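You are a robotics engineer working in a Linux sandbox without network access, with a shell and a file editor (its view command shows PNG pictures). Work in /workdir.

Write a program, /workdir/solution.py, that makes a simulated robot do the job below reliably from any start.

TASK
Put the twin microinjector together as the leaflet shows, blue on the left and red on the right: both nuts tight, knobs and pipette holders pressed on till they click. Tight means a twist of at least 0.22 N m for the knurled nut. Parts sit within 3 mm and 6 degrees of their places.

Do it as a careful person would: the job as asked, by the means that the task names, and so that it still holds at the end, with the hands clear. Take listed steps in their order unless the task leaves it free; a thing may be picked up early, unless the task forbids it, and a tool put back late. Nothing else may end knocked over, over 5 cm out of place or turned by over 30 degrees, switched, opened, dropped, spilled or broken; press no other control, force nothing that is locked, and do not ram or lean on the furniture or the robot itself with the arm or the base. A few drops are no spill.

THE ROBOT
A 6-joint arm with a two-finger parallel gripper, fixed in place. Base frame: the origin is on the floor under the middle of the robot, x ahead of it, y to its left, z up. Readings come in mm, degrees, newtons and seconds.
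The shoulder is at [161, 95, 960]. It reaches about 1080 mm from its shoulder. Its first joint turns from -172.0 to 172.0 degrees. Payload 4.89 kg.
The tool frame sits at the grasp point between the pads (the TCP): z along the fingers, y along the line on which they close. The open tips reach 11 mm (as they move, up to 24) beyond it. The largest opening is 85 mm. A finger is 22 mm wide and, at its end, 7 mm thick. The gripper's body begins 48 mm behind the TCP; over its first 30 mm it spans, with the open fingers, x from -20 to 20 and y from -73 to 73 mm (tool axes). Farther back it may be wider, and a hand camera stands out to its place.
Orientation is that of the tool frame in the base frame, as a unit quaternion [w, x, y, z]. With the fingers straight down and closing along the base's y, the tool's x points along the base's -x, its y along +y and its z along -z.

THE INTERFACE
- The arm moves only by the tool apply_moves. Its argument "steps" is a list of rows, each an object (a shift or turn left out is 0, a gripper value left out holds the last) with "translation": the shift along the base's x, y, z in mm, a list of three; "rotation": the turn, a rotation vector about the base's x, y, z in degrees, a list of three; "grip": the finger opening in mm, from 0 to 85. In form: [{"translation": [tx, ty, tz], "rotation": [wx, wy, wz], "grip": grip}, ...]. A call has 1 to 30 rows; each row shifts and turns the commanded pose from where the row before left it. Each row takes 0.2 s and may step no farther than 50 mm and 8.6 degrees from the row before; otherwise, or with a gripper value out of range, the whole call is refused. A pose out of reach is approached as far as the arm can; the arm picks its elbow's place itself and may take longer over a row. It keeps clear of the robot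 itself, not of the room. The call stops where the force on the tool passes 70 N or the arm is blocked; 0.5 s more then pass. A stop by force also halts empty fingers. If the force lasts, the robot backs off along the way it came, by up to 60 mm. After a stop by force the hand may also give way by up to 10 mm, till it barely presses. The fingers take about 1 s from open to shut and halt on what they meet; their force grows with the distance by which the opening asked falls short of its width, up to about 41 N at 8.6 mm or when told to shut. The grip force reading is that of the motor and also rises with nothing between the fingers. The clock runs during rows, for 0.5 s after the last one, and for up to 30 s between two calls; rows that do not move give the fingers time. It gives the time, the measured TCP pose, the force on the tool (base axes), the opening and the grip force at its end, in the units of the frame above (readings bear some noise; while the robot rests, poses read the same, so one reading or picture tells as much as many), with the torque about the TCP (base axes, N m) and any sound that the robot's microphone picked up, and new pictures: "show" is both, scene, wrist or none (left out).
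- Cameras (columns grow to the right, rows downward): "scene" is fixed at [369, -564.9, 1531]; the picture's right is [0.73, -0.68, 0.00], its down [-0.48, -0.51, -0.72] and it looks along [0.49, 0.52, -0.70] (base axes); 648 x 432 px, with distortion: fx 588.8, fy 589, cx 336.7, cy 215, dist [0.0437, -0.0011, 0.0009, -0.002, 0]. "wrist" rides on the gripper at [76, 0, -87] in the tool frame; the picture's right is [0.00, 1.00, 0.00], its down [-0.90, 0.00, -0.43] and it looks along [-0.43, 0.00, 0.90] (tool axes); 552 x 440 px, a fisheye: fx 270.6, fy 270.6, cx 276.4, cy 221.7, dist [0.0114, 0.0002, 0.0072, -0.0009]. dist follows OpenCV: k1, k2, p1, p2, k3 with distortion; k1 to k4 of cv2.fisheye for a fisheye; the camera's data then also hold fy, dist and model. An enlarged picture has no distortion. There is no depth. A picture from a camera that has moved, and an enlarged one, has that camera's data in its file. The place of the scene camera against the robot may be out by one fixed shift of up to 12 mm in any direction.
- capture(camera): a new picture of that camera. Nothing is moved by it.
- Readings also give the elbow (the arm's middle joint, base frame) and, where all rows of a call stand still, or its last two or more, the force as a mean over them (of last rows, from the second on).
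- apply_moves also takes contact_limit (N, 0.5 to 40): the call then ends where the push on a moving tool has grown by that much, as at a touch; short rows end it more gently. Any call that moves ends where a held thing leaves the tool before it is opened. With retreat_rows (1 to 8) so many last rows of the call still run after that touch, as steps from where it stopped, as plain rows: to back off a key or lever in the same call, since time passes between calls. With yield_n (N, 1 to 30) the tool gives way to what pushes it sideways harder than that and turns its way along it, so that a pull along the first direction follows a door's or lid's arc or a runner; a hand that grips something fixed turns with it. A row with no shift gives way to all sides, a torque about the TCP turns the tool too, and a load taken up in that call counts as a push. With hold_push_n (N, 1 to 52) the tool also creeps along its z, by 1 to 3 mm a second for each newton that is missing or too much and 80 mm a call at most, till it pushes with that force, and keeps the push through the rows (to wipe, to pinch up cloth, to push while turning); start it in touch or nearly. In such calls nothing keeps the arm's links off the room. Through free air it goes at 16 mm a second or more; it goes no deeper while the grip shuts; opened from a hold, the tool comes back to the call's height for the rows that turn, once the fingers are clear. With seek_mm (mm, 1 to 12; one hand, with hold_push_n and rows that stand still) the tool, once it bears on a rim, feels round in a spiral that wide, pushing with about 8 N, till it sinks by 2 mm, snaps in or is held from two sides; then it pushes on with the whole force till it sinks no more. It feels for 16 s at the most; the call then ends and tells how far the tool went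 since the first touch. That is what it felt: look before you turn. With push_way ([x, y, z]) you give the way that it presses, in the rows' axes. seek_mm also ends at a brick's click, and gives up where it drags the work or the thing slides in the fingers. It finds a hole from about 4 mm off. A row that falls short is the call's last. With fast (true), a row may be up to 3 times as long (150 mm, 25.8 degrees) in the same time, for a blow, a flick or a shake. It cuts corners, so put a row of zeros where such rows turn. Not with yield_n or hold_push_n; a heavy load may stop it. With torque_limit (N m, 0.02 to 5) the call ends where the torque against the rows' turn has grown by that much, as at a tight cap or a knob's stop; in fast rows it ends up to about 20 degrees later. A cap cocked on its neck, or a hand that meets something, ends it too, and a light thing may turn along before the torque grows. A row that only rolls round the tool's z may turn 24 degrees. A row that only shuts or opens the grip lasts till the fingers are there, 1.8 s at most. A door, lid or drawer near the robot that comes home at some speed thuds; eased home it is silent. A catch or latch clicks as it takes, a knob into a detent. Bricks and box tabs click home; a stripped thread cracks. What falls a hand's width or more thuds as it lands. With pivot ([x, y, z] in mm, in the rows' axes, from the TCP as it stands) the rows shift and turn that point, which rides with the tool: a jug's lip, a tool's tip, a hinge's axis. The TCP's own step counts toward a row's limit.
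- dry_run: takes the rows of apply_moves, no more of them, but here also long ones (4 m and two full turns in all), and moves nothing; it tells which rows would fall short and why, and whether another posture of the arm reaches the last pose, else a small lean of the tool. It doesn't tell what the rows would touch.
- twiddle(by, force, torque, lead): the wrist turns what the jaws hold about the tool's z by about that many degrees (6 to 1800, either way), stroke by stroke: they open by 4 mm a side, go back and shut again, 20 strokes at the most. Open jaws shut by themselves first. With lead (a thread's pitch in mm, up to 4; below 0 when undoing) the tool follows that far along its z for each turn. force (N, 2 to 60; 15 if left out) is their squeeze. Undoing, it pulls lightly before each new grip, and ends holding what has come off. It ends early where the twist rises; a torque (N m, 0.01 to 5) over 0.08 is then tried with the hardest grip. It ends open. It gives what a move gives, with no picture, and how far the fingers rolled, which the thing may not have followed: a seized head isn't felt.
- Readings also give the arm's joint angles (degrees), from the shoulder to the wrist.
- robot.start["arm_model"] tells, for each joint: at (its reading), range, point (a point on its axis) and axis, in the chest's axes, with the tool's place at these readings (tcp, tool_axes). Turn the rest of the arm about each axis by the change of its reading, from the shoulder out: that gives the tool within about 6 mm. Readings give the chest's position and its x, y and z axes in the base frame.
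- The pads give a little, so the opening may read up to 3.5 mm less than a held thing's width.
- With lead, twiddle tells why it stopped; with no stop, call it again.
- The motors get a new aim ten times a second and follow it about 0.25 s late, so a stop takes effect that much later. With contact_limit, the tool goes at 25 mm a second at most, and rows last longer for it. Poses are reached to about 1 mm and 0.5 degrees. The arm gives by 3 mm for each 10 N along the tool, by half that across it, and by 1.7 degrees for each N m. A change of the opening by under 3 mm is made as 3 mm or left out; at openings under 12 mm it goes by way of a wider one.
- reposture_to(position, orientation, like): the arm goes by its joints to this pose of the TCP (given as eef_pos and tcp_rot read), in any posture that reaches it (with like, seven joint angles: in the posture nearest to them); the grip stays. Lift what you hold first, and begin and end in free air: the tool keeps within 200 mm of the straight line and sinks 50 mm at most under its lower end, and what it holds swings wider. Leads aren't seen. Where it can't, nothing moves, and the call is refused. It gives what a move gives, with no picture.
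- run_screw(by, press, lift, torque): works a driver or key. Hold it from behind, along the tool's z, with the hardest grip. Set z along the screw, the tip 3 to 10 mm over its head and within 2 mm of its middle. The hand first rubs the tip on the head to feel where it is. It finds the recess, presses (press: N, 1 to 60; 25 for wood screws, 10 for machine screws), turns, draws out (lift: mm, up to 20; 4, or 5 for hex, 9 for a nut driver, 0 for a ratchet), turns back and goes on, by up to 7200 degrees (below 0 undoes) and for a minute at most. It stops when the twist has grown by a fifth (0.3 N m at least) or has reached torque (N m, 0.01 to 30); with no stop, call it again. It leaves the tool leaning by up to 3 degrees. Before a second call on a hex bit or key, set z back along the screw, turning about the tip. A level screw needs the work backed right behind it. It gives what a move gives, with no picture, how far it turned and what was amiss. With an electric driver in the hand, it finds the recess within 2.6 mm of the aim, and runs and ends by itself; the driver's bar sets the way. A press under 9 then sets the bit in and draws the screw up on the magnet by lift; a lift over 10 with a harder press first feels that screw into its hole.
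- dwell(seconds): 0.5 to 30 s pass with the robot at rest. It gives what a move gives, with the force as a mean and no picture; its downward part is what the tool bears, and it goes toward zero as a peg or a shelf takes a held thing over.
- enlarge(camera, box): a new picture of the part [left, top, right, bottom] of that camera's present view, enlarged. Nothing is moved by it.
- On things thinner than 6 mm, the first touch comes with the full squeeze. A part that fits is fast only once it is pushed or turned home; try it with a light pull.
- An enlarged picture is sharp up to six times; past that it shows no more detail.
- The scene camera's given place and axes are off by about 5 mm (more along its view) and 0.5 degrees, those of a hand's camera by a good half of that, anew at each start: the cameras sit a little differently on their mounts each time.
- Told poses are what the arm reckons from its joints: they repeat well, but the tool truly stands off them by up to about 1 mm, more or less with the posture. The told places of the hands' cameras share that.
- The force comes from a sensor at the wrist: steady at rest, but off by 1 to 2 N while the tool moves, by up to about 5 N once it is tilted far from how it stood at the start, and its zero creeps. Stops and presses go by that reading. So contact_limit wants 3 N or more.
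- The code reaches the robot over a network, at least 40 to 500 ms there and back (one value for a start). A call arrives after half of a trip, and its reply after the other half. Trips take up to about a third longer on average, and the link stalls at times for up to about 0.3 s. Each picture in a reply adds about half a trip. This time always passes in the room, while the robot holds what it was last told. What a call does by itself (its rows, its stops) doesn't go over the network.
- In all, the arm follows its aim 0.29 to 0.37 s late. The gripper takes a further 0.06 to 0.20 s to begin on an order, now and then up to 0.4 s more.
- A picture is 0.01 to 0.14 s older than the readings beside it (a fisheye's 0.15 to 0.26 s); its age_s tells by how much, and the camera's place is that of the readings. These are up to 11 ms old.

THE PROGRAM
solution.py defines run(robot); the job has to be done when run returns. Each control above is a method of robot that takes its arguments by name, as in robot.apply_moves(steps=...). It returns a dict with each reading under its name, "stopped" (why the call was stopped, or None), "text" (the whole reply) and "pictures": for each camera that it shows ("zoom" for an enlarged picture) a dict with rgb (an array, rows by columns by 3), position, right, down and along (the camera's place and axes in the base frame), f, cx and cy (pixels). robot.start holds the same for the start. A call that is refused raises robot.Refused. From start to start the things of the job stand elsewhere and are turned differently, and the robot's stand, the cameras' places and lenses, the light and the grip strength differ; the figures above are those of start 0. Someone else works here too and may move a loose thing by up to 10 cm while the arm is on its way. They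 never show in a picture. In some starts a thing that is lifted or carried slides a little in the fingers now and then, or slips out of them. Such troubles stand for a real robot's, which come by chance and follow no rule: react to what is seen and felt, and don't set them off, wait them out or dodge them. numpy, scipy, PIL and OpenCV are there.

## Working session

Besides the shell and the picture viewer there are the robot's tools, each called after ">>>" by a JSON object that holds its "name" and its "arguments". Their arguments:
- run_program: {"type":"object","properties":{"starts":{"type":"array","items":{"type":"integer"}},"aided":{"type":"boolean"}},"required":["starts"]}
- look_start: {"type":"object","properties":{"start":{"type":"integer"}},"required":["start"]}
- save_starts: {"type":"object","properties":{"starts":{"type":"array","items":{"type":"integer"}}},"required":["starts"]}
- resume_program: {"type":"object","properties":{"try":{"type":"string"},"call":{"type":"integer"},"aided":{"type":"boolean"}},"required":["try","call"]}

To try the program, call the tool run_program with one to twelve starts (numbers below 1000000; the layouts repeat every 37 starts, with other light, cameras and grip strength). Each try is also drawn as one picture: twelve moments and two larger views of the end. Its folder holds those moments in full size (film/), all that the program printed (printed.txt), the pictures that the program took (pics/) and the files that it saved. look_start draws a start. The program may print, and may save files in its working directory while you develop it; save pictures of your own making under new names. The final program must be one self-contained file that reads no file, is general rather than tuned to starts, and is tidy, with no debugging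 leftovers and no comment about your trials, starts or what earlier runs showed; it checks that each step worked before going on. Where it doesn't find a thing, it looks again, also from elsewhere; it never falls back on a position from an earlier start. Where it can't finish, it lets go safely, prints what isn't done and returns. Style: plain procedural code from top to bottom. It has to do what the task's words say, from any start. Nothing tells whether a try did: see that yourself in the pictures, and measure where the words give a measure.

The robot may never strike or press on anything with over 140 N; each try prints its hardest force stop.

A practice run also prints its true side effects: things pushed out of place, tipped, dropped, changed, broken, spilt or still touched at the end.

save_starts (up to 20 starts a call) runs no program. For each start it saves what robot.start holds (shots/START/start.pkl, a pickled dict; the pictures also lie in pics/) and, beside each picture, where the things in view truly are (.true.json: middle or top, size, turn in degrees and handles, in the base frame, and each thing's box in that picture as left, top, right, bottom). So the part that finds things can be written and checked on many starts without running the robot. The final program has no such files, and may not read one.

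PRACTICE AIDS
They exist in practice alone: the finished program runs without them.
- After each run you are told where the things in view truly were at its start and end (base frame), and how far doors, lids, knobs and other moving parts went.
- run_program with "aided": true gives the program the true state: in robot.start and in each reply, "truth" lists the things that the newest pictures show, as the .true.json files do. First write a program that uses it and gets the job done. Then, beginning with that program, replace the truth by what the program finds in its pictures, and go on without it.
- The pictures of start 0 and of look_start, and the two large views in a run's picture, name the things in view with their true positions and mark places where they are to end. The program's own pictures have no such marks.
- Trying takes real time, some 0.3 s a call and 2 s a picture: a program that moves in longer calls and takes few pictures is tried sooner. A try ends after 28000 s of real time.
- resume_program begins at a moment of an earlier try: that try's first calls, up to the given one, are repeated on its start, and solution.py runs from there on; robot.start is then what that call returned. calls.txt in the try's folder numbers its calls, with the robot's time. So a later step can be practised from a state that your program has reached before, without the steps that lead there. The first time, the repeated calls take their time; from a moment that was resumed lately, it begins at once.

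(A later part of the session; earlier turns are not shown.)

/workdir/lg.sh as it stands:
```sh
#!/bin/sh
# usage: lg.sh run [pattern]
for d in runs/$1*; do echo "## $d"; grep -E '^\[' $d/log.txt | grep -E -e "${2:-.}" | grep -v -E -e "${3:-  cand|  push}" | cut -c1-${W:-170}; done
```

```bash
cd /workdir && cat src/c_arm.py src/d_look.py
```

```text
# ---------------------------------------------------------------- the arm, the hand and what stands in their way

def wrist_frame(p, z):
    """For a tool at p pointing along z: the arm's sideways axis and the tool's x at zero roll."""
    offset = p - 242 * z - SHOULDER
    swing = np.arctan2(offset[1], offset[0]) - np.arcsin(min(133.5 / np.hypot(offset[0], offset[1]), 1))
    sideways = np.array([-np.sin(swing), np.cos(swing), 0])
    return sideways, unit(cross(sideways, z))


def tool_roll(p, R):
    x = wrist_frame(p, R[:, 2])[1]
    return np.degrees(np.arctan2(R[:, 0] @ cross(R[:, 2], x), R[:, 0] @ x))


def tool_axes(yaw, lean):
    """The tool pointing down, then leant towards the heading yaw; the camera is on its near side."""
    return turn(UP, yaw) @ turn([0, 1, 0], -lean) @ np.diag([-1.0, 1.0, -1.0])


def wrist_points(p, R):
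    """Points along the wrist, ending on the forearm, in the plane of the shoulder."""
    sideways, x = wrist_frame(p, R[:, 2])
    wrist = p - 242 * R[:, 2]
    return np.array([p - 190 * R[:, 2], wrist] + [wrist + 99.7 * x - k * sideways for k in (0, 67, 133.5)])


def reachable(p, R, stretch=806):
    sideways = wrist_frame(p, R[:, 2])[0]
    return (260 < np.linalg.norm(wrist_points(p, R)[-1] - SHOULDER) < stretch and abs(R[:, 2] @ sideways) < 0.85
            and R[:, 2] @ cross(sideways, UP) > -0.75 and abs(tool_roll(p, R)) < 165)


def fingertip(gap):
    """How far the tips reach beyond the TCP at an opening."""
    return np.sqrt(56.7 ** 2 - (gap / 2 - 5.5) ** 2) - 32


@lru_cache(None)
def hand_points(gap):
    """Points on the hand's skin in the tool frame: pads, fingers, links, body, cable box and camera."""
    y, tip = gap / 2, fingertip(gap)
    boxes = [((-11, 11), (y, y + 7.5), (tip - 38, tip), 4), ((-7.5, 7.5), (y + 7.5, y + 13.5), (tip - 42, tip - 6.5), 6),
             ((-14, 14), (y + 2, y + 33), (tip - 58, tip - 44), 8), ((-19.5, 19.5), (18, 63 + y / 4), (-100, tip - 56), 12),
             ((-19.5, 19.5), (0, 20), (-99, -48.5), 8), ((-36, 36), (0, 36), (-155, -99), 15),
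             ((-54, -30), (0, 15), (-123, -82), 12), ((30, 98), (0, 14), (-117, -82), 12)]
    points = []
    for *spans, step in boxes:
        grid = np.array(list(product(*(np.linspace(a, b, int(np.ceil((b - a) / step)) + 1) for a, b in spans))))
        points.append(grid[(np.isclose(grid, grid.min(0)) | np.isclose(grid, grid.max(0))).any(1)])
    return np.vstack(points + [block * [1, -1, 1] for block in points])


def frame_along(axis):
    across = unit(cross(axis, UP if abs(axis[2]) < 0.9 else [0, 1, 0]))
    return np.stack([across, cross(axis, across), axis], 1)


def part_points(part):
    """Points on the skin of a part."""
    around = np.radians(np.arange(0, 360, 20))
    local = [(r * np.cos(a), r * np.sin(a), z) for r, z0, z1, _ in SHAPES[part.kind]["body"]
             for z in np.linspace(z0, z1, int((z1 - z0) / 10) + 2) for a in around]
    return part.foot + np.array(local) @ frame_along(part.axis).T


def part_solids(part, margin):
    """A solid is (middle, axes, half sizes, is round, the margin wanted round it)."""
    return [(part.foot + part.axis * (z0 + z1) / 2, frame_along(part.axis), (r, r, (z1 - z0) / 2), True, margin)
            for r, z0, z1, _ in SHAPES[part.kind]["body"]]


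def fixed_solids(kit, base):
    """The table and the board, then the base, the stands, the leaflet and the wall behind it."""
    def block(frame, xs, ys, zs, margin):
        halves = np.ptp([xs, ys, zs], 1) / 2
        return on_kit(frame, *np.mean([xs, ys, zs], 1)), turn(UP, frame[2]), halves, False, margin

    def post(frame, x, y, radius, top, margin):
        return on_kit(frame, x, y, top / 2), np.eye(3), (radius, radius, top / 2), True, margin

    solids = [block(kit, (-2000, 2000), (-2000, 2000), (-400, 0), 0.9), block(kit, BOARD_X, BOARD_Y, (-20, BOARD), 0.9),
              block(base, *np.outer(BASE_HALVES, (-1, 1)), (0, PLATE), 2), block(kit, (440, 900), (-900, 900), (0, 900), 10),
              (on_kit(kit, 352, -20, 112), turn(UP, kit[2]) @ turn([0, 1, 0], 29), (42, 212, 152), False, 10)]
    solids += [post(kit, x, y, 10, 52, 3) for x, y in TUBES]
    solids += [post(kit, x, y, 9, STAND_TOP, 1) for x, y in HOLDER_STANDS.values()]
    for side in SIDES.values():
        solids += [post(base, x, y * side, radius, top, margin) for (x, y), radius, top, margin in
                   ((SPIGOT, 16.5, 46, 0.5), (SPIGOT, 6, 65, 0.5), (SOCKET, 9, 50, 1.5))]
    return solids


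def known_solids(job, without=None):
    return [solid for parts, margin in ((job.loose, 2.5), (job.fitted.values(), 1))
            for part in parts if part is not without for solid in part_solids(part, margin)]


def as_arrays(solids):
    return [np.array(column) for column in zip(*solids)]


def obstacles(job, without=None, extra=()):
    """All that is known to stand about; while the parts are not mapped, also a slab as tall as any of them."""
    slab = [] if job.mapped else [(on_kit(job.kit, 0, 0, 0), np.eye(3), (2000, 2000, 105), False, 0)]
    return as_arrays(fixed_solids(job.kit, job.base) + known_solids(job, without) + slab + list(extra))


def gaps(points, solids):
    """For each solid and point, the distance between them beyond the solid's margin."""
    middles, axes, halves, rounds, margins = solids
    x, y, z = (np.abs(np.float32(way @ points.T - np.sum(way * middles, 1)[:, None])) for way in np.moveaxis(axes, 2, 0))
    x[rounds], y[rounds] = np.sqrt(x[rounds] ** 2 + y[rounds] ** 2), -1e4
    x, y, z = (values - np.float32(halves[:, k, None]) for k, values in enumerate((x, y, z)))
    outside = np.sqrt(sum(np.maximum(values, 0) ** 2 for values in (x, y, z)))
    return outside + np.minimum(np.maximum(np.maximum(x, y), z), 0) - np.float32(margins[:, None])


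def clearance(p, R, skin, solids):
    """The least room round the wrist and the given points of the tool frame."""
    return min(gaps(p + skin @ R.T, solids).min(), gaps(wrist_points(p, R), solids).min() - 65)


def carried(job, p=None, R=None):
    """The held part in the base frame, with the tool as it stands or at the given pose."""
    p, R = (job.p, job.R) if p is None else (p, R)
    return make_part(job.held.kind, job.held.paint, p + R @ job.held.foot, R @ job.held.axis)


def glide(start, end, step):
    """Poses on the way from start to end, the end included, that keep the last joint within its range."""
    (p0, R0), (p1, R1) = start, end
    roll0, roll1 = tool_roll(p0, R0), tool_roll(p1, R1)
    count = int(max(np.linalg.norm(p1 - p0) / step, abs(roll1 - roll0) / 8, angle(R0[:, 2], R1[:, 2]) / 8)) + 1
    while True:
        poses = []
        for share in np.linspace(0, 1, count + 1):
            p, z = p0 + share * (p1 - p0), unit(R0[:, 2] + share * (R1[:, 2] - R0[:, 2]))
            x = turn(z, roll0 + share * (roll1 - roll0)) @ wrist_frame(p, z)[1]
            poses.append((p, np.stack([x, cross(z, x), z], 1)))
        if all(np.linalg.norm(row["rotation"]) < 8.4 for row in rows_along(poses)):
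            return poses[1:]
        count += 1


def rows_along(poses):
    return [{"translation": (p1 - p0).tolist(), "rotation": Rotation.from_matrix(R1 @ R0.T).as_rotvec(True).tolist()}
            for (p0, R0), (p1, R1) in zip(poses, poses[1:])]


def note(job, reply):
    """Keep what a reply tells of the arm."""
    job.reply, job.p = reply, np.array(reply["eef_pos"], float)
    job.R = Rotation.from_quat(np.roll(reply["tcp_rot"], -1)).as_matrix()
    job.force = np.array(reply.get("mean force", reply["wrist_force"]), float)
    job.clicked = job.clicked or any(sound in str(reply.get("heard")) for sound in ("snap", "click"))
    return reply


def send(job, rows, rest=1, **options):
    """Run rows and let the arm settle; returns why it stopped early, if it did."""
    rows = rows + [{}] * rest
    for k in range(0, len(rows), 30):
        goal = job.p + sum(np.array(row.get("translation", 0)) for row in rows[k:k + 30])
        reply = note(job, job.robot.apply_moves(steps=rows[k:k + 30], **options))
        if reply["stopped"] or np.linalg.norm(job.p - goal) > 12:
            return reply["stopped"] or "the arm fell short"
    return None


def shift(job, way, step=40, **options):
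    """A straight move in rows of about step mm."""
    count = int(np.linalg.norm(way) / step) + 1
    return send(job, [{"translation": (way / count).tolist()}] * count, **options)


def set_grip(job, gap):
    job.gap = int(round(gap))
    send(job, [{"grip": float(gap)}], rest=0)


def skin_of(job):
    return np.vstack([hand_points(job.gap)] + ([part_points(job.held)] if job.held else []))


def route(job, p, R, step):
    """Poses that lead to a goal, rising only as high as it takes to pass all that stands about."""
    solids, skin = obstacles(job), skin_of(job)
    wanted = min(12, clearance(p, R, skin, solids) - 0.5)
    inward = unit((SHOULDER - (job.p + p) / 2) * [1, 1, 0])
    for level, pull in product(np.arange(min(job.p[2], p[2]), job.kit[3] + 460, 15), (0, 50, 120)):
        corners = [(job.p, job.R)] + [(q + (UP + inward * pull / 200) * max(level - q[2], 0), axes)
                                      for q, axes in ((job.p, job.R), (p, R))] + [(p, R)]
        if all(reachable(*pose, 812) and clearance(*pose, skin, solids) > wanted
               for pose in [corners[1]] + glide(corners[1], corners[2], 15)):
            legs = [glide(a, b, step) + [b] for a, b in zip(corners, corners[1:]) if not np.allclose(a[0], b[0])
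                    or not np.allclose(a[1], b[1])]
            return corners[:1] + [pose for leg in legs for pose in leg]
    raise Trouble("there is no free way for the hand")


def travel(job, p, R):
    """Go to a pose through free air."""
    for _ in range(3):
        stop = send(job, rows_along(route(job, p, R, 30 if job.held else 48)))
        if stop:
            raise Trouble(f"the move was cut short: {stop}")
        if np.linalg.norm(job.p - p) < 4:
            return
    raise Trouble("the arm does not get to where it is sent")


def stand_clear(job):
    """Take the hand up, well clear of all that stands on the table."""
    travel(job, on_kit(job.kit, -60, 0, 330), tool_axes(job.kit[2], 0))


# ---------------------------------------------------------------- looking about

def hand_camera(job):
    """The hand camera's data for the pose at which the tool stands."""
    camera = dict(job.camera, position=job.p + job.R @ job.camera["position"])
    camera.update({name: job.R @ job.camera[name] for name in ("right", "down", "along")})
    return camera


def balanced(job, picture):
    return dict(picture, rgb=np.uint8(np.minimum(picture["rgb"] * job.gains, 255)))


def zoom(job, point, width):
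    """An enlarged picture, about width pixels of the hand camera wide, round a point."""
    column, row = project(make_view(hand_camera(job), job.mount), point)
    rows, columns = job.camera["rgb"].shape[:2]
    left, top = int(np.clip(column - width / 2, 0, columns - width)), int(np.clip(row - width / 2, 0, rows - width))
    reply = job.robot.enlarge(camera="wrist", box=[left, top, left + width, top + width])
    return balanced(job, reply["pictures"]["zoom"])


def look(job, point, yaw, slant, distance, width, row=130):
    """Picture a point from a heading relative to the kit, slant degrees off plumb, so that it shows in that row."""
    off_axis = (row - job.camera["cy"]) / job.camera["f"]
    ray = job.camera["along"] * np.cos(off_axis) + job.camera["down"] * np.sin(off_axis)
    solids = obstacles(job)
    for farther, flatter, straighter in product((1, 1.2, 1.5), (0, 8, 16, 24, -10), (1, 0.6)):
        R = tool_axes(job.kit[2] + yaw * straighter, slant + flatter - angle(ray, UP))
        p = point - R @ (job.camera["position"] + ray * distance * farther)
        if reachable(p, R, 800) and clearance(p, R, skin_of(job), solids) > 10:
            travel(job, p, R)
            return zoom(job, point, int(width / farther))
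    return None


def views_of(job, point, yaws, slant, distance, width):
    pictures = [look(job, point, yaw, slant, distance, width) for yaw in yaws]
    return [make_view(picture, job.mount) for picture in pictures if picture]


def find_base(job):
    """Sweep the table from high up until the labels of the base are seen; returns its pose."""
    for radius, heading in product((600, 500, 700), (-20, 5, -45, -70, 30, 55)):
        p = SHOULDER + turn(UP, heading) @ [radius, 0, 130]
        send(job, rows_along([(job.p, job.R)] + glide((job.p, job.R), (p, tool_axes(heading, 0)), 48)), rest=2)
        picture = job.robot.capture(camera="wrist")["pictures"]["wrist"]
        job.gains = white_balance(picture["rgb"])
        for kit in spot_labels(make_view(balanced(job, picture), job.mount)):
            kit, score = fit_labels(make_view(zoom(job, on_kit(kit, LABEL_X[0], 0, PLATE), 160), job.mount), kit, 6, 6)
            if score > 0.45:
                return kit
    raise Trouble("the base is not to be seen")


def calibrate(job):
    """Work out how the hand camera sits on its mount, and the kit's pose, from the labels seen from several sides."""
    corners = np.array([(x, y * side, PLATE) for x in LABEL_X for y in LABEL_Y for side in (1, -1)]).T
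    sightings = []
    for yaw, slant, distance, row in ((0, 20, 300, 130), (-55, 8, 250, 90), (-45, 38, 270, 200), (0, 25, 235, 215),
                                      (45, 38, 270, 200), (55, 8, 250, 90)):
        picture = look(job, on_kit(job.kit, LABEL_X[0], 0, PLATE), yaw, slant, distance, 48000 // distance, row)
        if picture:
            view = make_view(picture, job.mount)
            kit, score = fit_labels(view, job.kit, 5, 4)
            if score > 0.5:
                job.kit = job.base = kit
                sightings.append((picture, project(view, on_kit(kit, *corners))))
    if len(sightings) < 3:
        raise Trouble("the labels of the base cannot be measured")

    def misfit(x):
        errors = [project(make_view(picture, x[:6]), on_kit(x[6:], *corners)) - pixels for picture, pixels in sightings]
        return np.r_[np.ravel(errors) / 2, x[:3] / 2.5, x[3:6] / 0.3, 4 * np.arctan((x[9] - TABLE) / 1.5)]

    best = least_squares(misfit, np.r_[job.mount, job.kit]).x
    job.mount, job.kit, job.base = best[:6], best[6:], best[6:]


def move_base(job, base):
    """Take note of a new pose of the base; what is fitted to it goes along."""
    for part in job.fitted.values():
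        part.foot = on_kit(base, *in_kit(job.base, part.foot))
    job.base = base


def measure_base(job):
    """Bring the base's pose up to date from a picture of its labels; tells whether they showed."""
    view = make_view(zoom(job, on_kit(job.base, LABEL_X[0], 0, PLATE), 200), job.mount)
    base, score = fit_labels(view, job.base, 2)
    log("base", score, base - job.base)
    if score > 0.4:
        move_base(job, base)
    return score > 0.4


def base_has_moved(job):
    """Look for the base afresh, from high up."""
    stand_clear(job)
    base = np.r_[find_base(job)[:3], job.kit[3]]
    corners = np.array(list(product(LABEL_X, (-LABEL_Y[1], LABEL_Y[1]), [0]))).T
    moved = np.linalg.norm(on_kit(base, *corners) - on_kit(job.base, *corners), axis=1).max() > 2.5
    log("refound", base - job.base)
    if moved:
        move_base(job, base)
    return moved
```

```bash
cd /workdir && cat src/e_find.py src/f_grasp.py
```

```text
def ground(job, points):
    """The height of what lies under each point: the base's plate, the board or the table."""
    x, y, _ = np.moveaxis(in_kit(job.kit, points), -1, 0)
    on_board = (x > BOARD_X[0]) & (x < BOARD_X[1]) & (np.abs(y) < BOARD_Y[1])
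    on_plate = (np.abs(in_kit(job.base, points)[..., :2]) < BASE_HALVES).all(-1)
    return job.kit[3] + np.where(on_plate, PLATE, BOARD * on_board)


def face_middle(kind):
    return np.mean(SHAPES[kind]["body"][SHAPES[kind]["face"]][1:3])


def rest_height(kind, tilt):
    """How high the middle of a part's face lies over the ground when it rests at that tilt."""
    sin, cos = np.sin(np.radians(tilt)), np.cos(np.radians(tilt))
    return max(r * sin - (z - face_middle(kind)) * cos for r, *ends, _ in SHAPES[kind]["body"] for z in ends)


def clutter(views, paint, points):
    """How much curved outline of a paint the views show round each point."""
    total, cover = np.zeros(len(points)), np.zeros(len(points))
    for view in views:
        if paint not in view.maps:
            paints = cv2.dilate(feature_maps(view, 2)[1][..., PAINTS.index(paint)], np.ones((5, 5))) / np.float32(255)
            edges = view.maps["lines"][..., :2] / np.float32(255)
            strength = np.linalg.norm(edges, axis=2)
            spread = cv2.GaussianBlur(cv2.resize(np.dstack([edges, strength]) * (strength ** 2 * paints)[..., None], None,
                                                 fx=0.25, fy=0.25, interpolation=cv2.INTER_AREA), (0, 0), 3.5)
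            view.maps[paint] = spread[..., 2] - np.linalg.norm(spread[..., :2], axis=2)
        pixels = project(view, points)
        inside = in_picture(view, pixels) & ((points - view.eye) @ view.axes[:, 2] > 0)
        columns, rows = np.int32(pixels[inside] / 4).T
        total[inside] += np.sqrt(np.maximum(view.maps[paint][rows, columns], 0))
        cover += inside
    return total / np.maximum(cover, 3)


def settle(job, views, part):
    """Refine a rough pose; a part that all but stands upright on the ground or in its stand is taken to do so."""
    part = fit_part(views, part, np.eye(3) * 2.5, frame_along(part.axis).T[:2] * 7, (2, 1.2, 0.7, 0.4))
    floor = ground(job, part.foot)
    if part.kind == "holder":
        floor = job.kit[3] + STAND_FLOOR
    if angle(part.axis, UP) < 9 and abs(part.foot[2] - floor) < 3:
        return fit_part(views, make_part(part.kind, part.paint, np.r_[middle(part)[:2], floor]), np.eye(3)[:2], [], (0.7, 0.4))
    return part


def candidates(job, views, kind, paint, tilts, area):
    """The few places and poses in an area at which the views best show such a part, best first."""
    spots = on_kit(job.kit, *np.meshgrid(*(np.arange(*span, 3.5) for span in area)), 0).reshape(-1, 3)
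    spots[:, 2] = ground(job, spots)
    solids = as_arrays(fixed_solids(job.kit, job.base)[2:] + known_solids(job))
    feet, axes = [], []
    for tilt, headings in tilts:
        faces = spots + UP * rest_height(kind, tilt)
        faces = faces[np.argsort(-clutter(views, paint, faces))[:5000 if paint == "plain" else 400]]
        faces = faces[gaps(faces, solids).min(0) > -2]
        for heading in np.linspace(0, 360, headings, endpoint=False):
            axis = turn(UP, job.kit[2] + heading) @ turn([0, 1, 0], tilt) @ UP
            feet.append(faces - axis * face_middle(kind))
            axes.append(np.tile(axis, (len(faces), 1)))
    if kind == "holder":
        feet.append(on_kit(job.kit, *HOLDER_STANDS[paint], STAND_FLOOR)[None])
        axes.append(UP[None])
    feet, axes = np.vstack(feet), np.vstack(axes)
    scores = part_score(views, kind, paint, feet, axes, 2)
    found = []
    for _ in range(PARTS[kind, paint] + len(tilts)):
        best = np.argmax(scores)
        found.append(settle(job, views, make_part(kind, paint, feet[best], axes[best])))
        scores[(np.linalg.norm(feet - feet[best], axis=1) < 20) & (axes @ axes[best] > 0.8)] = -1
    return sorted(found, key=lambda part: -part.score)


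def missing(job, kind, paint):
    return PARTS[kind, paint] - sum((p.kind, p.paint) == (kind, paint) for p in job.loose + list(job.fitted.values()))


def close_look(job, part):
    views = views_of(job, middle(part), (-40, 5, 50), 40, 190, 100 + height(part.kind))
    return settle(job, views, part) if len(views) > 1 else part


def map_parts(job, views, area):
    """Add the parts that the views show to the map: first those that stand, then those that lean or lie."""
    for tilts in ([(0, 1)], [(0, 1), (22, 8), (90, 24), (180, 1)]):
        for kind, paint in PARTS:
            usual = SHAPES[kind]["score"]
            for part in candidates(job, views, kind, paint, tilts, area) if missing(job, kind, paint) else []:
                taken = known_solids(job)
                log("  cand", kind, paint, round(part.score, 2), in_kit(job.kit, middle(part)), round(angle(part.axis, UP)))
                if (not missing(job, kind, paint) or part.score < 0.2 * usual
                        or taken and gaps(np.vstack([part_points(part), middle(part)]), as_arrays(taken)).min() < -5):
                    continue
                if part.score < 0.5 * usual or part.axis[2] < 1:
                    part = close_look(job, part)
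                    log("    close", round(part.score, 2), in_kit(job.kit, middle(part)), round(angle(part.axis, UP)))
                if part.score > 0.5 * usual:
                    job.loose.append(part)


def survey(job, go):
    """Map the loose parts afresh; for those that do not show, look again from other sides and farther afield."""
    job.loose, job.mapped = [], False
    if job.gap < 85:
        stand_clear(job)
        set_grip(job, 85)
    for xs, ys, yaws, area in (((-10, 180), (-330, -110, 110, 330), (-40, 0, 40), ((-160, 290), (-480, 480))),
                               ((-140, 30, 200), (-500, -300, -100, 100, 300, 500), (-70, 15, 70), ((-280, 380), (-640, 640)))):
        views = []
        for k, (y, x) in enumerate((y, x) for n, y in enumerate(ys) for x in xs[::(-1) ** n]):
            views += views_of(job, on_kit(job.kit, x, y, 25), np.array(yaws[::(-1) ** k]) + 7 * (go % 3), 34, 295, 240)
        map_parts(job, views, area)
        if not any(missing(job, *sort) for sort in PARTS):
            job.mapped = True
            return
    raise Trouble("not to be found: " + ", ".join(f"{paint} {kind}" for kind, paint in PARTS if missing(job, kind, paint)))


# ---------------------------------------------------------------- choosing a grasp and picking up

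def width(kind):
    return 2 * SHAPES[kind]["body"][SHAPES[kind]["face"]][0]


def holds(part):
    """Ways to have a part in the fingers, as (cost, its pose in the tool frame), best first."""
    low, high = FITS[part.kind]["pads"]
    _, z0, z1, _ = SHAPES[part.kind]["body"][SHAPES[part.kind]["face"]]
    tip, half = fingertip(width(part.kind)), (high - low) / 2
    leans = (-90, *range(-72, 73, 8), 90) if part.axis[2] > -0.5 else (-132, -124, -116, 116, 124, 132)
    ways = []
    for lean, aside, depth in product(leans, (0, -4, 4, -7, 7), (half, 0.7 * half, 0.4 * half, 0)):
        axis = UP @ tool_axes(0, lean)
        foot = np.array([aside, 0, tip - depth]) - axis * (low + half)
        x, _, z = (foot + axis * np.arange(z0 + 0.25, z1, 0.5)[:, None]).T
        cover = 0.5 * np.sum((np.abs(x) < 9.5) & (z < tip) & (z > tip - 38))
        if cover >= 3:
            cost = 0.3 * abs(lean) + 0.5 * abs(aside) + 20 * max(1 - cover / (2 * half), 0) + 3 * (1 - depth / half)
            ways.append((cost, make_part(part.kind, part.paint, foot, axis)))
    return sorted(ways, key=lambda way: way[0])


def poses_round(part, held):
    """Tool poses, all round the part's axis, at which a part held that way is at the part's pose."""
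    for roll in range(0, 360, 15):
        R = frame_along(part.axis) @ turn(UP, roll) @ frame_along(held.axis).T
        yield part.foot - R @ held.foot, R


def crowding(p, R, kind, opening, others, with_part):
    """The cost of gripping at a pose and of the open hand's way in and out; infinite if anything is in the way."""
    shut = hand_points(int(width(kind)))
    room = gaps(p + shut @ R.T, others).min(1)
    if room.min() < 0 or clearance(p, R, shut[:1], others) < 0:
        return np.inf
    for back in (0, 12, 25, 45, STAND_OFF):
        around = gaps(p - back * R[:, 2] + hand_points(opening) @ R.T, with_part).min(1)
        if around.min() < 0:
            return np.inf
        room = np.minimum(room, around[:len(room)])
    return 0.25 * np.sum(np.maximum(6 - room[2:], 0) ** 2)


def plan_release(job, held, goal, rise, without=None):
    """The best (p, R, opening) for leaving a held part at a goal that it comes down to by rise mm, or None."""
    others, with_part = obstacles(job, without), obstacles(job, without, part_solids(goal, 0.5))
    plans = [(0.04 * angle(-R[:, 0], turn(UP, job.base[2])[:, 0]), p, R) for p, R in poses_round(goal, held)
             if reachable(p, R) and reachable(p + UP * rise, R) and reachable(p - STAND_OFF * R[:, 2], R)]
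    least, best = np.inf, None
    opening = int(width(held.kind) + 9)
    for total, p, R in sorted(plans, key=lambda plan: plan[0]):
        if total < least:
            total += crowding(p, R, held.kind, opening, others, with_part)
        if total < least:
            least, best = total, (p, R, opening)
    return best


def plan_grasp(job, part, goal, rise):
    """The best (p, R, opening) for gripping a part so that it can be left at the goal, or None."""
    others, with_part = obstacles(job, part), obstacles(job, part, part_solids(part, 1))
    least, best = np.inf, None
    for cost, held in holds(part):
        if cost > least:
            break
        picks = []
        for p, R in poses_round(part, held):
            if reachable(p, R, 800) and reachable(p - STAND_OFF * R[:, 2], R) and reachable(p + UP * 60, R):
                picks += [(cost + 0.02 * abs(tool_roll(p, R) + 10) + extra, p, R, int(width(part.kind) + play))
                          for play, extra in ((14, 0), (8, 3))]
        releasable = False
        for total, p, R, opening in sorted(picks, key=lambda pick: pick[0]):
            if total < least:
                total += crowding(p, R, part.kind, opening, others, with_part)
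            if total < least:
                releasable = releasable or plan_release(job, held, goal, rise, part)
                if not releasable:
                    break
                least, best = total, (p, R, opening)
    log("plan", part.kind, least, best and (round(angle(-best[1][:, 2], part.axis)), round(angle(-best[1][:, 2], UP)), round(tool_roll(*best[:2])), best[2]))
    return best


def holding(job):
    return job.held is not None and abs(job.reply["finger_gap"] - width(job.held.kind) + 0.7) < 3.7 and job.reply["grip_force"] > 1.5


def pick_up(job, part, grasp):
    """Look at the part once more from just off the grasp, then take it and lift it."""
    p, R, opening = grasp
    set_grip(job, opening)
    travel(job, p - STAND_OFF * R[:, 2], R)
    view = make_view(zoom(job, middle(part), 100 + height(part.kind)), job.mount)
    found = fit_part([view], part, np.eye(3)[:2] * 1.5, [], (1.2, 0.7, 0.4))
    log("pre", part.kind, found.score, found.foot - part.foot, middle(found), truth_of(found))
    if found.score < 0.35 * SHAPES[part.kind]["score"] or np.linalg.norm(found.foot - part.foot) > 4:
        raise Lost(f"the {part.kind} is no longer where it was seen")
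    p = p + found.foot - part.foot
    shift(job, p - (STAND_OFF - 5) * R[:, 2] - job.p)
    shift(job, p - job.p, step=5, contact_limit=5)
    if np.linalg.norm(p - job.p) > 3:
        shift(job, -STAND_OFF * R[:, 2])
        raise Lost(f"the fingers met something on their way to the {part.kind}")
    set_grip(job, FITS[part.kind]["grip"])
    across = np.array([1, 0, 1])
    job.held = make_part(part.kind, part.paint, (found.foot - job.p) @ job.R * across, unit(part.axis @ job.R * across))
    job.loose = [other for other in job.loose if other is not part]
    log("grip", job.reply["finger_gap"], job.reply["grip_force"], job.force, job.p - p, job.held.foot)
    if not holding(job):
        job.held = None
        set_grip(job, opening)
        shift(job, -STAND_OFF * R[:, 2])
        raise Lost(f"the fingers did not close on the {part.kind} as they should")
    if shift(job, UP * 30, step=8) or not holding(job):
        raise Trouble(f"the {part.kind} did not come up with the fingers")


def measure_held(job):
    """See how the part sits in the fingers; it is taken to have slid, shifted or tipped only where that clearly shows."""
    part, closing = carried(job), job.R[:, 1]
    view = make_view(zoom(job, job.p + job.R[:, 2] * 22, 170), job.mount, gripped=True)
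    level, across = np.mean(FITS[part.kind]["pads"]), unit(cross(closing, part.axis))

    def doubt(feet, axes):
        moved = feet - part.foot + (axes - part.axis) * level
        offs = np.stack([moved @ part.axis / 0.7, moved @ across / 1.0, (axes - part.axis) @ across / 0.026]) ** 2
        return 0.06 * (offs / (1 + offs)).sum(0)

    fits = [fit_part([view], part, [part.axis * slide, across * drift, closing * 0.4], [across * tip, closing * 0.3],
                     (2, 1, 0.5, 0.3, 0.2)[2 * (tip * slide * drift < 1):], doubt)
            for slide, drift, tip in ((0.5, 0.7, 1.2), (5, 0.5, 1.2), (0.5, 4, 1.2), (0.7, 1.5, 7), (4, 3, 6))]
    found = max(fits, key=lambda fit: seen([view], fit, 0.3) - doubt(fit.foot[None], fit.axis[None])[0])
    log("held", part.kind, round(float(found.score), 2), np.round((found.foot - part.foot) @ job.R, 1), round(float(np.degrees(cross(part.axis, found.axis) @ closing)), 1), middle(found), truth_of(found))
    DEV["held"].append((len(DEV["pics"]) - 1, part, job.R.copy()))
    if found.score < 0.35 * SHAPES[part.kind]["score"] or not holding(job):
        raise Trouble(f"the {part.kind} is not to be made out in the fingers")
    job.held = make_part(part.kind, part.paint, (found.foot - job.p) @ job.R, found.axis @ job.R)
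```

```bash
cd /workdir && cat src/g_fit.py src/zz_dev.py
```

```text
# ---------------------------------------------------------------- setting parts down and fitting them

def plan_descent(job, goal, rise):
    """The (p, R, opening) from which to lower the held part to a goal, or None; the fingers may stop it a little short."""
    for short in (0, 2.5, 7):
        plan = plan_release(job, job.held, make_part(goal.kind, goal.paint, goal.foot + UP * short, goal.axis), rise - short)
        if plan:
            return plan[0] + UP * (rise - short), *plan[1:]
    return None


def hover(job, goal, rise):
    """Bring the held part over a goal, measured in the fingers; returns the opening with which to let it go."""
    for _ in range(3):
        plan = plan_descent(job, goal, rise)
        if not plan:
            break
        p, R, opening = plan
        travel(job, p, R)
        measure_held(job)
        if np.linalg.norm(carried(job).foot - goal.foot - UP * rise) < 4 and angle(carried(job).axis, goal.axis) < 2:
            return opening
    raise Trouble(f"the {goal.kind} sits badly in the fingers")


def aim(job, foot):
    """Bring the held part's foot down to a point. Small steps are lost in the joints' play, so it takes detours."""
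    shift(job, (foot - carried(job).foot) * [1, 1, 0])
    stop = shift(job, UP * (foot[2] - carried(job).foot[2]), step=5, rest=2, contact_limit=5)
    for tries in range(10):
        miss, detour = foot - carried(job).foot, np.array([2.5, 2.5, 4])
        if stop or np.linalg.norm(miss * [1, 1, 0.25]) < 0.3 + 0.03 * tries:
            break
        ways = (detour, 0.7 * miss - detour * [1, 1, 0], -detour * UP)
        stop = send(job, [row for way in ways for row in ({"translation": way.tolist()}, {}, {})], rest=0, contact_limit=5)
    log("aim", tries, stop, carried(job).foot - foot, angle(carried(job).axis, UP))


def enter(job, mouth, bottom):
    """Lower the held part through a mouth until it bears; returns the force that the tool read while it hung free."""
    aim(job, mouth + UP * 2.5)
    free, job.clicked = job.force, False
    if not shift(job, -UP * 8, step=2, rest=0, contact_limit=4):
        shift(job, UP * (bottom - 1 - carried(job).foot[2]), step=5, rest=2, contact_limit=4)
    log("touch", carried(job).foot - mouth, "bottom", bottom - mouth[2], job.force - free, job.reply["torque"])
    if abs(carried(job).foot[2] - mouth[2]) < 4.5:
        send(job, [{}] * 3, rest=0, hold_push_n=8, seek_mm=3, push_way=[0, 0, -1])
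        log("SEEK", carried(job).foot - mouth, job.force - free, job.reply["stopped"], job.reply["text"][-60:])
    off = carried(job).foot - mouth
    if off[2] > -4.5 or np.linalg.norm(off[:2]) > 4.5:
        shift(job, UP * (HOVER - off[2]), step=8)
        raise Trouble(f"the {job.held.kind} does not find its way in")
    return free


def push(job, force, lowest, free):
    """Push down in short steps, yielding sideways, then ease off. Tells whether it clicked or bore that force."""
    bears = False
    for _ in range(45):
        load = job.force - free
        bears = job.clicked or load[2] > force
        if bears or job.p[2] < lowest:
            break
        shift(job, 0.08 * load * [1, 1, 0] - UP * np.clip((force - load[2]) / 2.5, 1.5, 4), rest=2)
        log("  push", job.p[2] - lowest, job.force - free, job.clicked)
    for _ in range(4):
        if job.force[2] - free[2] > 2.5:
            shift(job, UP * (job.force[2] - free[2] - 1) / 2.4, rest=2)
    return bears


def let_go(job, opening):
    job.held = None
    set_grip(job, opening)
    shift(job, -STAND_OFF * job.R[:, 2], step=15)


def spare_places(job, part):
    """Poses in which a part could be set down with room all round: upright ones first, then lying ones."""
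    solids = as_arrays(fixed_solids(job.kit, job.base)[2:] + known_solids(job, part))
    spots = on_kit(job.kit, *np.meshgrid(np.arange(-30, 131, 20), np.arange(-320, 321, 20)), BOARD).reshape(-1, 3)
    merit = np.minimum(gaps(spots, solids).min(0), 80) - 0.2 * np.maximum(np.linalg.norm(spots - SHOULDER, axis=1) - 720, 0)
    spot = spots[np.argmax(merit)]
    stand = on_kit(job.kit, *HOLDER_STANDS[part.paint], STAND_FLOOR) if part.kind == "holder" else spot
    places = [make_part(part.kind, part.paint, stand)]
    for heading in (90, -90, 0, 180):
        axis = turn(UP, job.kit[2] + heading)[:, 0]
        places.append(make_part(part.kind, part.paint, spot + UP * rest_height(part.kind, 90) - axis * face_middle(part.kind), axis))
    return places


def set_aside(job):
    """Put the held part down, so that it can be gripped anew."""
    for goal in spare_places(job, job.held):
        plan = plan_descent(job, goal, HOVER)
        if plan:
            p, R, opening = plan
            travel(job, p, R)
            if goal.kind == "holder" and goal.axis[2] == 1:
                enter(job, goal.foot + UP * (STAND_TOP - STAND_FLOOR), goal.foot[2])
            elif not shift(job, -UP * (HOVER + 10), step=3, contact_limit=4):
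                raise Trouble(f"the {goal.kind} finds nothing to rest on")
            log("aside", goal.kind, goal.axis, carried(job).foot - goal.foot)
            let_go(job, opening)
            part = close_look(job, goal)
            job.loose.append(part)
            if part.score < 0.5 * SHAPES[part.kind]["score"]:
                raise Lost(f"the {part.kind} did not stay where it was put down")
            return
    raise Trouble(f"there is no way to put the {job.held.kind} down")


def place_of(job, kind, side, level):
    x, y = FITS[kind]["at"]
    paint = side if (kind, side) in PARTS else "orange" if kind == "ring" else "plain"
    return make_part(kind, paint, on_kit(job.base, x, y * SIDES[side], FITS[kind][level]))


def rise_for(kind):
    return FITS[kind]["mouth"] - FITS[kind]["rest"] + HOVER


def fetch(job, kind, side):
    """Pick up a part of the sort needed in a way that lets it be fitted; one that lies awkwardly is turned first."""
    goal = place_of(job, kind, side, "rest")
    for _ in range(3):
        parts = sorted((part for part in job.loose if (part.kind, part.paint) == (kind, goal.paint)),
                       key=lambda part: -SIDES[side] * in_kit(job.kit, part.foot)[1])
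        for part in parts:
            grasp = part.axis[2] > -0.5 and plan_grasp(job, part, goal, rise_for(kind))
            if grasp:
                return pick_up(job, part, grasp)
        for part, place in ((part, place) for part in parts for place in spare_places(job, part)):
            grasp = plan_grasp(job, part, place, HOVER)
            if grasp:
                pick_up(job, part, grasp)
                set_aside(job)
                break
        else:
            break
    raise Lost(f"the {kind} cannot be gripped where it is")


def play_of(job, kind, side):
    """How far a fitted part, which has some play in its seat, stands off the seat's axis."""
    part = place_of(job, kind, side, "seat")
    found = fit_part([make_view(zoom(job, middle(part), 130), job.mount)], part, np.eye(3)[:2] * 0.6, [], (0.7, 0.4, 0.25))
    log("play", kind, found.score, found.foot - part.foot, job.fitted[kind, side].foot - part.foot)
    return np.clip(found.foot - part.foot, -1.2, 1.2) * (found.score > 0.3 * SHAPES[kind]["score"])


def insert(job, kind, side):
    """Set the held part into its place and push it as far as it goes in the fingers."""
    opening = hover(job, place_of(job, kind, side, "rest"), rise_for(kind))
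    if not measure_base(job):
        base_has_moved(job)
        opening = hover(job, place_of(job, kind, side, "rest"), rise_for(kind))
        measure_base(job)
    mouth, rest = (place_of(job, kind, side, level) for level in ("mouth", "rest"))
    play = play_of(job, FITS[kind]["on"], side) if "on" in FITS[kind] else 0
    free = enter(job, mouth.foot + play, rest.foot[2])
    bears = push(job, FITS[kind]["push"], job.p[2] + rest.foot[2] - 7 - carried(job).foot[2], free)
    log("pushed", carried(job).foot - rest.foot, job.force - free, job.clicked, bears)
    if not bears and kind != "knob":
        shift(job, UP * rise_for(kind), step=8)
        raise Trouble(f"the {kind} did not come to bear")
    job.fitted[kind, side] = rest
    let_go(job, opening)


def reach_over(job, kind, side, tips, opening):
    """Stand the hand upright over a place; returns where the tool must be for its tips to be that high on the part."""
    part = job.fitted[kind, side]
    p = np.r_[place_of(job, kind, side, "seat").foot[:2], part.foot[2] + tips]
    travel(job, p + UP * STAND_OFF, tool_axes(job.base[2], 0))
    set_grip(job, opening)
    return p


def tighten(job, side, back_first):
    """Run the nut down its thread; tells whether the twist was reached."""
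    p = reach_over(job, "nut", side, 13 + fingertip(width("nut")), 56)
    shift(job, p + UP * 22 - job.p)
    if shift(job, p - job.p, step=5, rest=2, contact_limit=5):
        shift(job, UP * STAND_OFF)
        raise Trouble("the fingers met something on their way to the nut")
    if back_first:
        note(job, job.robot.twiddle(by=-450, force=30, lead=-NUT_PITCH))
        set_grip(job, 56)
    tight = False
    for _ in range(6):
        reply = note(job, job.robot.twiddle(by=540, force=20, torque=NUT_TORQUE, lead=NUT_PITCH))
        log("twiddle", job.p - p, reply.get("fingers rolled"), reply.get("heard"), reply["stopped"])
        tight = "rose to the torque asked" in reply["text"]
        if tight or reply["stopped"] or job.p[2] < p[2] - 7.5:
            break
    job.gap = int(job.reply["finger_gap"])
    shift(job, UP * STAND_OFF, step=15)
    return tight


def press(job, kind, side):
    """Press a part home from above with the fingertips; tells whether it clicked or bore the whole force."""
    opening = 14 if kind == "ring" else 0
    p = reach_over(job, kind, side, height(kind) + fingertip(opening), opening)
    shift(job, p + UP * 8 - job.p, rest=2)
    free = job.force
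    shift(job, -UP * 14, step=2, rest=2, contact_limit=4)
    proud = job.fitted[kind, side].foot[2] - place_of(job, kind, side, "seat").foot[2]
    bears = push(job, 15 if kind in ("ring", "barrel") else 52, p[2] - proud - 6, free)
    log("pressed", job.p - p, proud, job.clicked, bears)
    shift(job, UP * 35)
    return bears


def inspect(job, kind, side):
    """Look at a place; returns how far above its seat the part is."""
    seat, fit = place_of(job, kind, side, "seat"), FITS[kind]
    feet = seat.foot + UP * np.arange(-1.5, fit["mouth"] - fit["seat"] + 2, 0.5)[:, None]
    for yaws in ((10, -45), (-15, -70, 35)):
        views = views_of(job, middle(seat) + UP * 4, [SIDES[side] * yaw for yaw in yaws], 48, 190, 110 + height(kind))
        scores = part_score(views, kind, seat.paint, feet, np.tile(UP, (len(feet), 1)), 0.8)
        part = fit_part(views, make_part(kind, seat.paint, feet[np.argmax(scores)]), np.eye(3) * 0.7,
                        np.eye(3)[:2] * 1.5, (0.7, 0.4))
        log("inspect", kind, side, part.score, part.foot - seat.foot, angle(part.axis, UP), truth_of(part))
        DEV["seated"].append((len(DEV["pics"]) - len(views), len(views), seat))
        if part.score > 0.4 * SHAPES[kind]["score"] and np.linalg.norm((part.foot - seat.foot)[:2]) < 3:
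            job.fitted[kind, side] = part
            return part.foot[2] - seat.foot[2]
    if base_has_moved(job):
        return inspect(job, kind, side)
    del job.fitted[kind, side]
    raise Lost(f"the {kind} is not in its place")


def install(job, kind, side):
    """One go at a step of the leaflet, from whatever state the last go left."""
    if (kind, side) not in job.fitted:
        if not job.held:
            fetch(job, kind, side)
        insert(job, kind, side)
    for again in (False, True):
        if kind == "nut":
            fast = tighten(job, side, back_first=again and fast)
        else:
            fast = press(job, kind, side) if again else job.clicked or kind not in CLICKING
        if inspect(job, kind, side) < 2 and fast:
            return
    raise Trouble(f"the {kind} is not home")


# ---------------------------------------------------------------- the job

def begin(robot):
    job = SimpleNamespace(robot=robot, clicked=False, held=None, gap=85, mount=np.zeros(6), kit=None, loose=[],
                          fitted={}, mapped=False)
    note(job, robot.start)
    camera = robot.start["pictures"]["wrist"]
    job.camera = dict(camera, position=(camera["position"] - job.p) @ job.R,
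                      **{name: camera[name] @ job.R for name in ("right", "down", "along")})
    return job


def account_for_drop(job, kind, side):
    """The part has left the fingers; if that was over its place, it may have dropped into it."""
    place, last = place_of(job, kind, side, "rest"), carried(job)
    job.held = None
    if np.linalg.norm((last.foot - place.foot)[:2]) > 25:
        job.mapped = False
    else:
        job.fitted[kind, side] = place
        inspect(job, kind, side)


def take_step(job, kind, side):
    """Do a step of the leaflet, with several goes; what has gone astray is looked for, a poor grip is taken anew."""
    for go in range(8):
        try:
            if job.held and not holding(job):
                account_for_drop(job, kind, side)
            if job.held and go % 4 == 3:
                set_aside(job)
            if not job.mapped:
                survey(job, go)
            log("====", kind, side)
            return install(job, kind, side)
        except Trouble as trouble:
            print(f"{side} {kind}: {trouble}")
            log("TROUBLE", trouble)
            job.mapped = job.mapped and not isinstance(trouble, Lost)
    raise Trouble(f"the {side} {kind} cannot be fitted")


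def wind_up(job):
    """Put down whatever is still in the fingers and take the hand clear."""
    for action in (set_aside, stand_clear) if holding(job) else (stand_clear,):
        try:
            action(job)
        except (Trouble, job.robot.Refused) as trouble:
            print(f"While winding up: {trouble}")


def run(robot):
    job = begin(robot)
    steps = list(product(FITS, SIDES))
    try:
        job.kit = job.base = find_base(job)
        calibrate(job)
        log("cal", job.kit, job.mount)
        DEV["kit"], DEV["mount"], DEV["first"] = job.kit, job.mount, len(DEV["pics"])
        while steps:
            take_step(job, *steps[0])
            del steps[0]
    except (Trouble, robot.Refused) as trouble:
        print(f"Giving up: {trouble}")
    if job.kit is not None:
        wind_up(job)
    print("Not done: " + ", ".join(f"{side} {kind}" for kind, side in steps) if steps else "The injector is assembled.")


# ---- dev only
import pickle, time, traceback
np.set_printoptions(precision=2, suppress=True, linewidth=170)
DEV = dict(pics=[], truth={}, log=[], calls=0, held=[], seated=[])
def log(*a):
    DEV["log"].append(f"[{DEV['calls']} p{len(DEV['pics'])}] " + " ".join(str(np.round(x, 2)) if isinstance(x, (float, np.floating)) else str(x) for x in a))
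    open("log.txt", "a").write(DEV["log"][-1] + "\n")
def truth_of(part):
    T = [t for t in (DEV["pics"][-1]["truth"] or []) if part.kind in t["name"] and (part.paint not in SIDES or part.paint in t["name"])]
    if not T: return ""
    t = min(T, key=lambda t: np.linalg.norm(middle(part) - t["centre"]))
    return f"true {t['centre']} {t['tilt']}"
class Spy:
    def __init__(s, robot):
        s.r = robot; s.start = robot.start; s.Refused = robot.Refused; DEV["start_truth"] = robot.start.get("truth")
    def __getattr__(s, name):
        def call(**k):
            r = getattr(s.r, name)(**k); DEV["calls"] += 1
            if "eef_pos" in r: DEV["pose"] = (r["eef_pos"], r["tcp_rot"]); DEV["time"] = r["time_s"]
            if r.get("heard"): log("HEARD", r["heard"])
            if (r.get("stopped") and "changed by as much" not in r["stopped"]) or "short" in r["text"]: log("STOP", name, r.get("stopped"), r["text"][-150:] if "short" in r["text"] else "")
            for t in r.get("truth") or []:
                DEV["truth"].setdefault(t["name"], [])
                if not any(np.linalg.norm(np.subtract(t["centre"], c)) < 3 for _, c in DEV["truth"][t["name"]]): DEV["truth"][t["name"]].append((DEV["calls"], t["centre"]))
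            for pic in (r.get("pictures") or {}).values():
                d = dict(pic); d["rgb"] = cv2.imencode(".png", d["rgb"])[1]; d["truth"] = r.get("truth"); d["pose"] = DEV.get("pose"); d["call"] = DEV["calls"]
                DEV["pics"].append(d)
            return r
        return call
_run = run
def run(robot):
    t0, c0 = time.time(), time.process_time()
    try:
        _run(Spy(robot))
    except Exception:
        print(traceback.format_exc()[-600:])
    finally:
        log("real", time.time() - t0, "cpu", time.process_time() - c0, "sim", DEV.get("time"))
        pickle.dump(DEV, open("dev.pkl", "wb"))
```

```bash
cd /workdir && cat dv.py t9.py && W=220 ./lg.sh 019_start8 | head -60
```

```text
import pickle,sys,time,glob
for f in sorted(glob.glob('/workdir/src/[a-y]_*.py')): exec(compile(open(f).read(),f,'exec'))
np.set_printoptions(precision=2,suppress=True,linewidth=170)
def mk(kind,paint,foot,axis=UP): return SimpleNamespace(kind=kind,paint=paint,foot=np.array(foot,float),axis=np.array(axis,float))
def load(run):
    D=pickle.load(open(f'/workdir/runs/{run}/dev.pkl','rb'))
    for p in D['pics']: p['rgb']=cv2.imdecode(p['rgb'],1)
    g=white_balance(D['pics'][0]['rgb'])
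    for p in D['pics']: p['rgb']=np.uint8(np.minimum(p['rgb']*g,255))
    return D
def draw(view,parts,k=1):
    im=cv2.resize(view.rgb,None,fx=k,fy=k,interpolation=cv2.INTER_CUBIC).copy()
    for p in parts:
        px,t,w=outline(view,p.kind,p.foot[None],p.axis[None]);role=outline_model(p.kind,False)[0]
        for q,tt,ww,ro in zip(px[0],t[0],w[0],role):
            if ww>.3 and ro!='paint' and np.abs(q).max()<3000:
                d=unit(tt)*2.5;q=(q+.5)*k-.5
                cv2.line(im,tuple(((q-d)*16).astype(int)),tuple(((q+d)*16).astype(int)),(0,255,0),1,cv2.LINE_AA,4)
    return im
def sheet(ims,nc,out='/workdir/pics/m.png',k=1):
    h=max(i.shape[0] for i in ims);w=max(i.shape[1] for i in ims)
    W=np.zeros((h*((len(ims)+nc-1)//nc),w*nc,3),np.uint8)
    for j,i in enumerate(ims): W[(j//nc)*h:(j//nc)*h+i.shape[0],(j%nc)*w:(j%nc)*w+i.shape[1]]=i
    if k!=1: W=cv2.resize(W,None,fx=k,fy=k,interpolation=cv2.INTER_AREA)
    cv2.imwrite(out,W[...,::-1])
def log(*a):
    if VERBOSE: print(*a)
VERBOSE=True
def fake(D): return SimpleNamespace(kit=D['kit'],base=D['kit'],mount=D['mount'],loose=[],fitted={},mapped=False,held=None,gap=85)
KIND={'seal ring':'ring','injector barrel':'barrel','knurled nut':'nut','piston':'piston','knob':'knob','pipette holder':'holder'}
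def kind_of(name):
    for k,v in KIND.items():
        if name.endswith(k): return v,('orange' if v=='ring' else name.split()[0] if name.split()[0] in SIDES else 'plain')
def nearest_truth(part,truth):
    T=[t for t in truth if kind_of(t['name'])==(part.kind,part.paint)]
    return min(T,key=lambda t:np.linalg.norm(middle(part)-t['centre'])) if T else None
from dv import *
import dv
def log(*a): pass
dv.log=log;dv.truth_of=lambda p:'';dv.DEV=dict(held=[],pics=[]);dv.holding=lambda j:True
for run in sys.argv[1:]:
    D=load(run)
    for i,part,R in D['held']:
        v=make_view(D['pics'][i],D['mount'],True);x,y,z=R.T;p=np.array(D['pics'][i]['pose'][0])
        f=fit_part([v],part,[x*1.5,z*1.5,y*.4],[cross(y,part.axis)*2,y*.3],(1,0.5,0.3,0.2))
        job=SimpleNamespace(p=p,R=R,mount=D['mount'],held=mk(part.kind,part.paint,(part.foot-p)@R,part.axis@R));dv.zoom=lambda *a:D['pics'][i]
        try: measure_held(job)
        except Trouble: print('trouble')
        g=carried(job);g.score=seen([v],g)
        t=nearest_truth(f,D['pics'][i]['truth'] or [])
        print(run[4:],i,part.kind,round(seen([v],part),2),*[(round(float(h.score),2),((h.foot-part.foot)@R).round(1).tolist(),round(float(np.degrees(cross(part.axis,h.axis)@y)),1)) for h in (f,g)],'err',t and (middle(g)-t['centre']).round(1), t and t['tilt'])
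## runs/019_start8
[15 p8] cal [749.78  21.07   0.1  734.98] [-2.23 -3.41 -0.43  0.12 -0.31 -0.01]
[63 p32] ==== ring blue
[63 p32] plan ring 3.65 (0, 0, -6, 41)
[66 p33] pre ring 0.74 [0.27 0.36 0.  ] [680.84 228.15 746.98] true [681.0, 227.0, 747.0] 0
[69 p33] STOP apply_moves stopped in row 1: the held thing left the tool; the commanded pose is now the measured one 
[69 p33] grip 25.9 8.7 [0.04 0.29 0.29] [ 0.26  0.65 -0.01] [ 0.57 -0.   25.42]
[72 p34] held ring 0.57 [-0.3  0.3 -0.1] -0.1 [766.43  68.96 842.07] true [766.0, 68.0, 842.0] 0
[73 p35] base 0.75 [ 0.27 -0.17  0.07  0.  ]
[75 p35] aim 0 None [0.13 0.13 0.68] 0.22
[77 p35] touch [ -0.57   0.03 -19.02] bottom -19.0 [-0.62 -0.11  1.63] [0.04, 0.0, 0.0]
[81 p35] pushed [-0.57  0.03 -0.02] [-0.12 -0.13  0.64] False True
[87 p37] inspect ring blue 0.5 [-0.69 -0.09  0.31] 0.25 true [766.0, 68.0, 785.0] 0
[87 p37] ==== ring red
[87 p37] plan ring 3.63 (0, 0, -8, 41)
[90 p38] pre ring 0.73 [ 0.61 -0.67  0.  ] [ 924.33 -219.43  746.98] true [924.0, -220.0, 747.0] 0
[93 p38] STOP apply_moves stopped in row 1: the held thing left the tool; the commanded pose is now the measured one 
[93 p38] grip 25.2 4.2 [ 0.08 -0.34  0.56] [-0.03  0.13 -0.51] [ 0.    0.   24.92]
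[94 p38] STOP apply_moves stopped in row 1: the held thing left the tool; the commanded pose is now the measured one 
[94 p38] TROUBLE the ring did not come up with the fingers
[94 p38] ==== ring red
[96 p39] held ring 0.57 [-0.   0.3 -0.1] -0.2 [766.79 -27.17 843.63] true [767.0, -28.0, 844.0] 0
[97 p40] base 0.74 [-0.16  0.16 -0.05  0.  ]
[99 p40] aim 0 None [ 0.1  -0.22  0.45] 0.6
[101 p40] touch [  0.    -0.32 -19.15] bottom -19.0 [0.58 0.35 0.76] [0.07, 0.11, 0.0]
[104 p40] pushed [ 0.05 -0.32 -0.15] [0.37 0.32 2.38] False True
[110 p42] inspect ring red 0.49 [-0.05 -0.27  0.18] 0.59 true [766.0, -28.0, 785.0] 0
[110 p42] ==== barrel blue
[110 p42] plan barrel 2.43 (8, 8, -9, 37)
[113 p43] pre barrel 0.41 [ 0.77 -0.05  0.  ] [946.3  236.09 773.98] true [946.0, 235.0, 774.0] 0
[116 p43] grip 22.8 26.8 [0.02 0.43 0.16] [ 0.06 -1.06  0.2 ] [ 6.03  0.   50.17]
[119 p44] held barrel 0.42 [-0.2  0.6 -0.2] 0.1 [765.6   69.88 868.83] true [765.0, 69.0, 869.0] 1
[120 p45] base 0.76 [ 0.17 -0.16  0.02  0.  ]
[125 p45] aim 3 None [-0.14  0.13  0.05] 0.76
[127 p45] touch [  0.16  -0.37 -11.15] bottom -11.0 [ 0.7  -0.32  2.37] [-0.08, 0.1, 0.0]
[131 p45] pushed [ 0.16 -0.27 -0.05] [ 1.08 -0.26  1.01] False True
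[137 p47] inspect barrel blue 0.37 [-0.89 -0.13  0.66] 0.07 true [766.0, 68.0, 820.0] 0
[137 p47] ==== barrel red
[137 p47] plan barrel 0.09 (0, 0, -5, 37)
[140 p48] pre barrel 0.41 [ 0.36 -0.01  0.  ] [947.08  50.16 773.98] true [947.0, 49.0, 774.0] 0
[143 p48] grip 22.0 26.1 [ 0.67 -0.64  0.38] [ 0.22 -0.16 -0.26] [ 0.22  0.   50.12]
[146 p49] held barrel 0.35 [-0.2  0.5 -2.3] 0.2 [766.17 -26.66 871.55] true [766.0, -28.0, 865.0] 0
[147 p50] base 0.76 [-0.17  0.13  0.02  0.  ]
[154 p50] aim 5 None [ 0.06 -0.19 -0.03] 0.56
[156 p50] touch [ 0.46 -0.39 -4.83] bottom -11.0 [ 0.32 -0.09  1.57] [0.05, 0.03, -0.01]
[160 p50] pushed [ 0.56 -0.29  6.17] [ 0.07 -0.23  1.26] False True
[166 p52] inspect barrel red 0.37 [-0.22 -0.74  0.93] 0.06 true [766.0, -28.0, 820.0] 0
[166 p52] ==== nut blue
[166 p52] plan nut 0.02 (0, 0, -11, 56)
[169 p53] pre nut 0.58 [0.2  0.27 0.  ] [717.56 365.93 756.48] true [718.0, 365.0, 756.0] 0
[172 p53] grip 41.3 44.7 [ 0.27 -0.41  0.65] [ 0.24 -0.33  0.61] [-0.16  0.   32.12]
[175 p54] held nut 0.61 [-0.2  0.2 -0.1] 0.1 [766.37  69.52 880.2 ] true [766.0, 69.0, 880.0] 0
[176 p55] base 0.76 [ 0.2  -0.08 -0.13  0.  ]
[177 p56] play barrel 0.35 [-0.28  0.05  0.  ] [-0.89 -0.13  0.66]
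[180 p56] aim 1 None [-0.11  0.23 -0.58] 0.4
[182 p56] touch [  0.39  -0.04 -52.08] bottom -52.0 [ 0.65 -1.02  0.71] [0.0, 0.09, -0.01]
[185 p56] pushed [ 0.11  0.02 -0.08] [ 0.33 -0.57  1.73] False True
[192 p56] twiddle [-0.37 -0.25 -1.99] 540.0 None None
[193 p56] twiddle [-0.47 -0.35 -4.19] 540.0 None None
[194 p56] STOP twiddle the twist at the wrist rose to the torque asked for 
```

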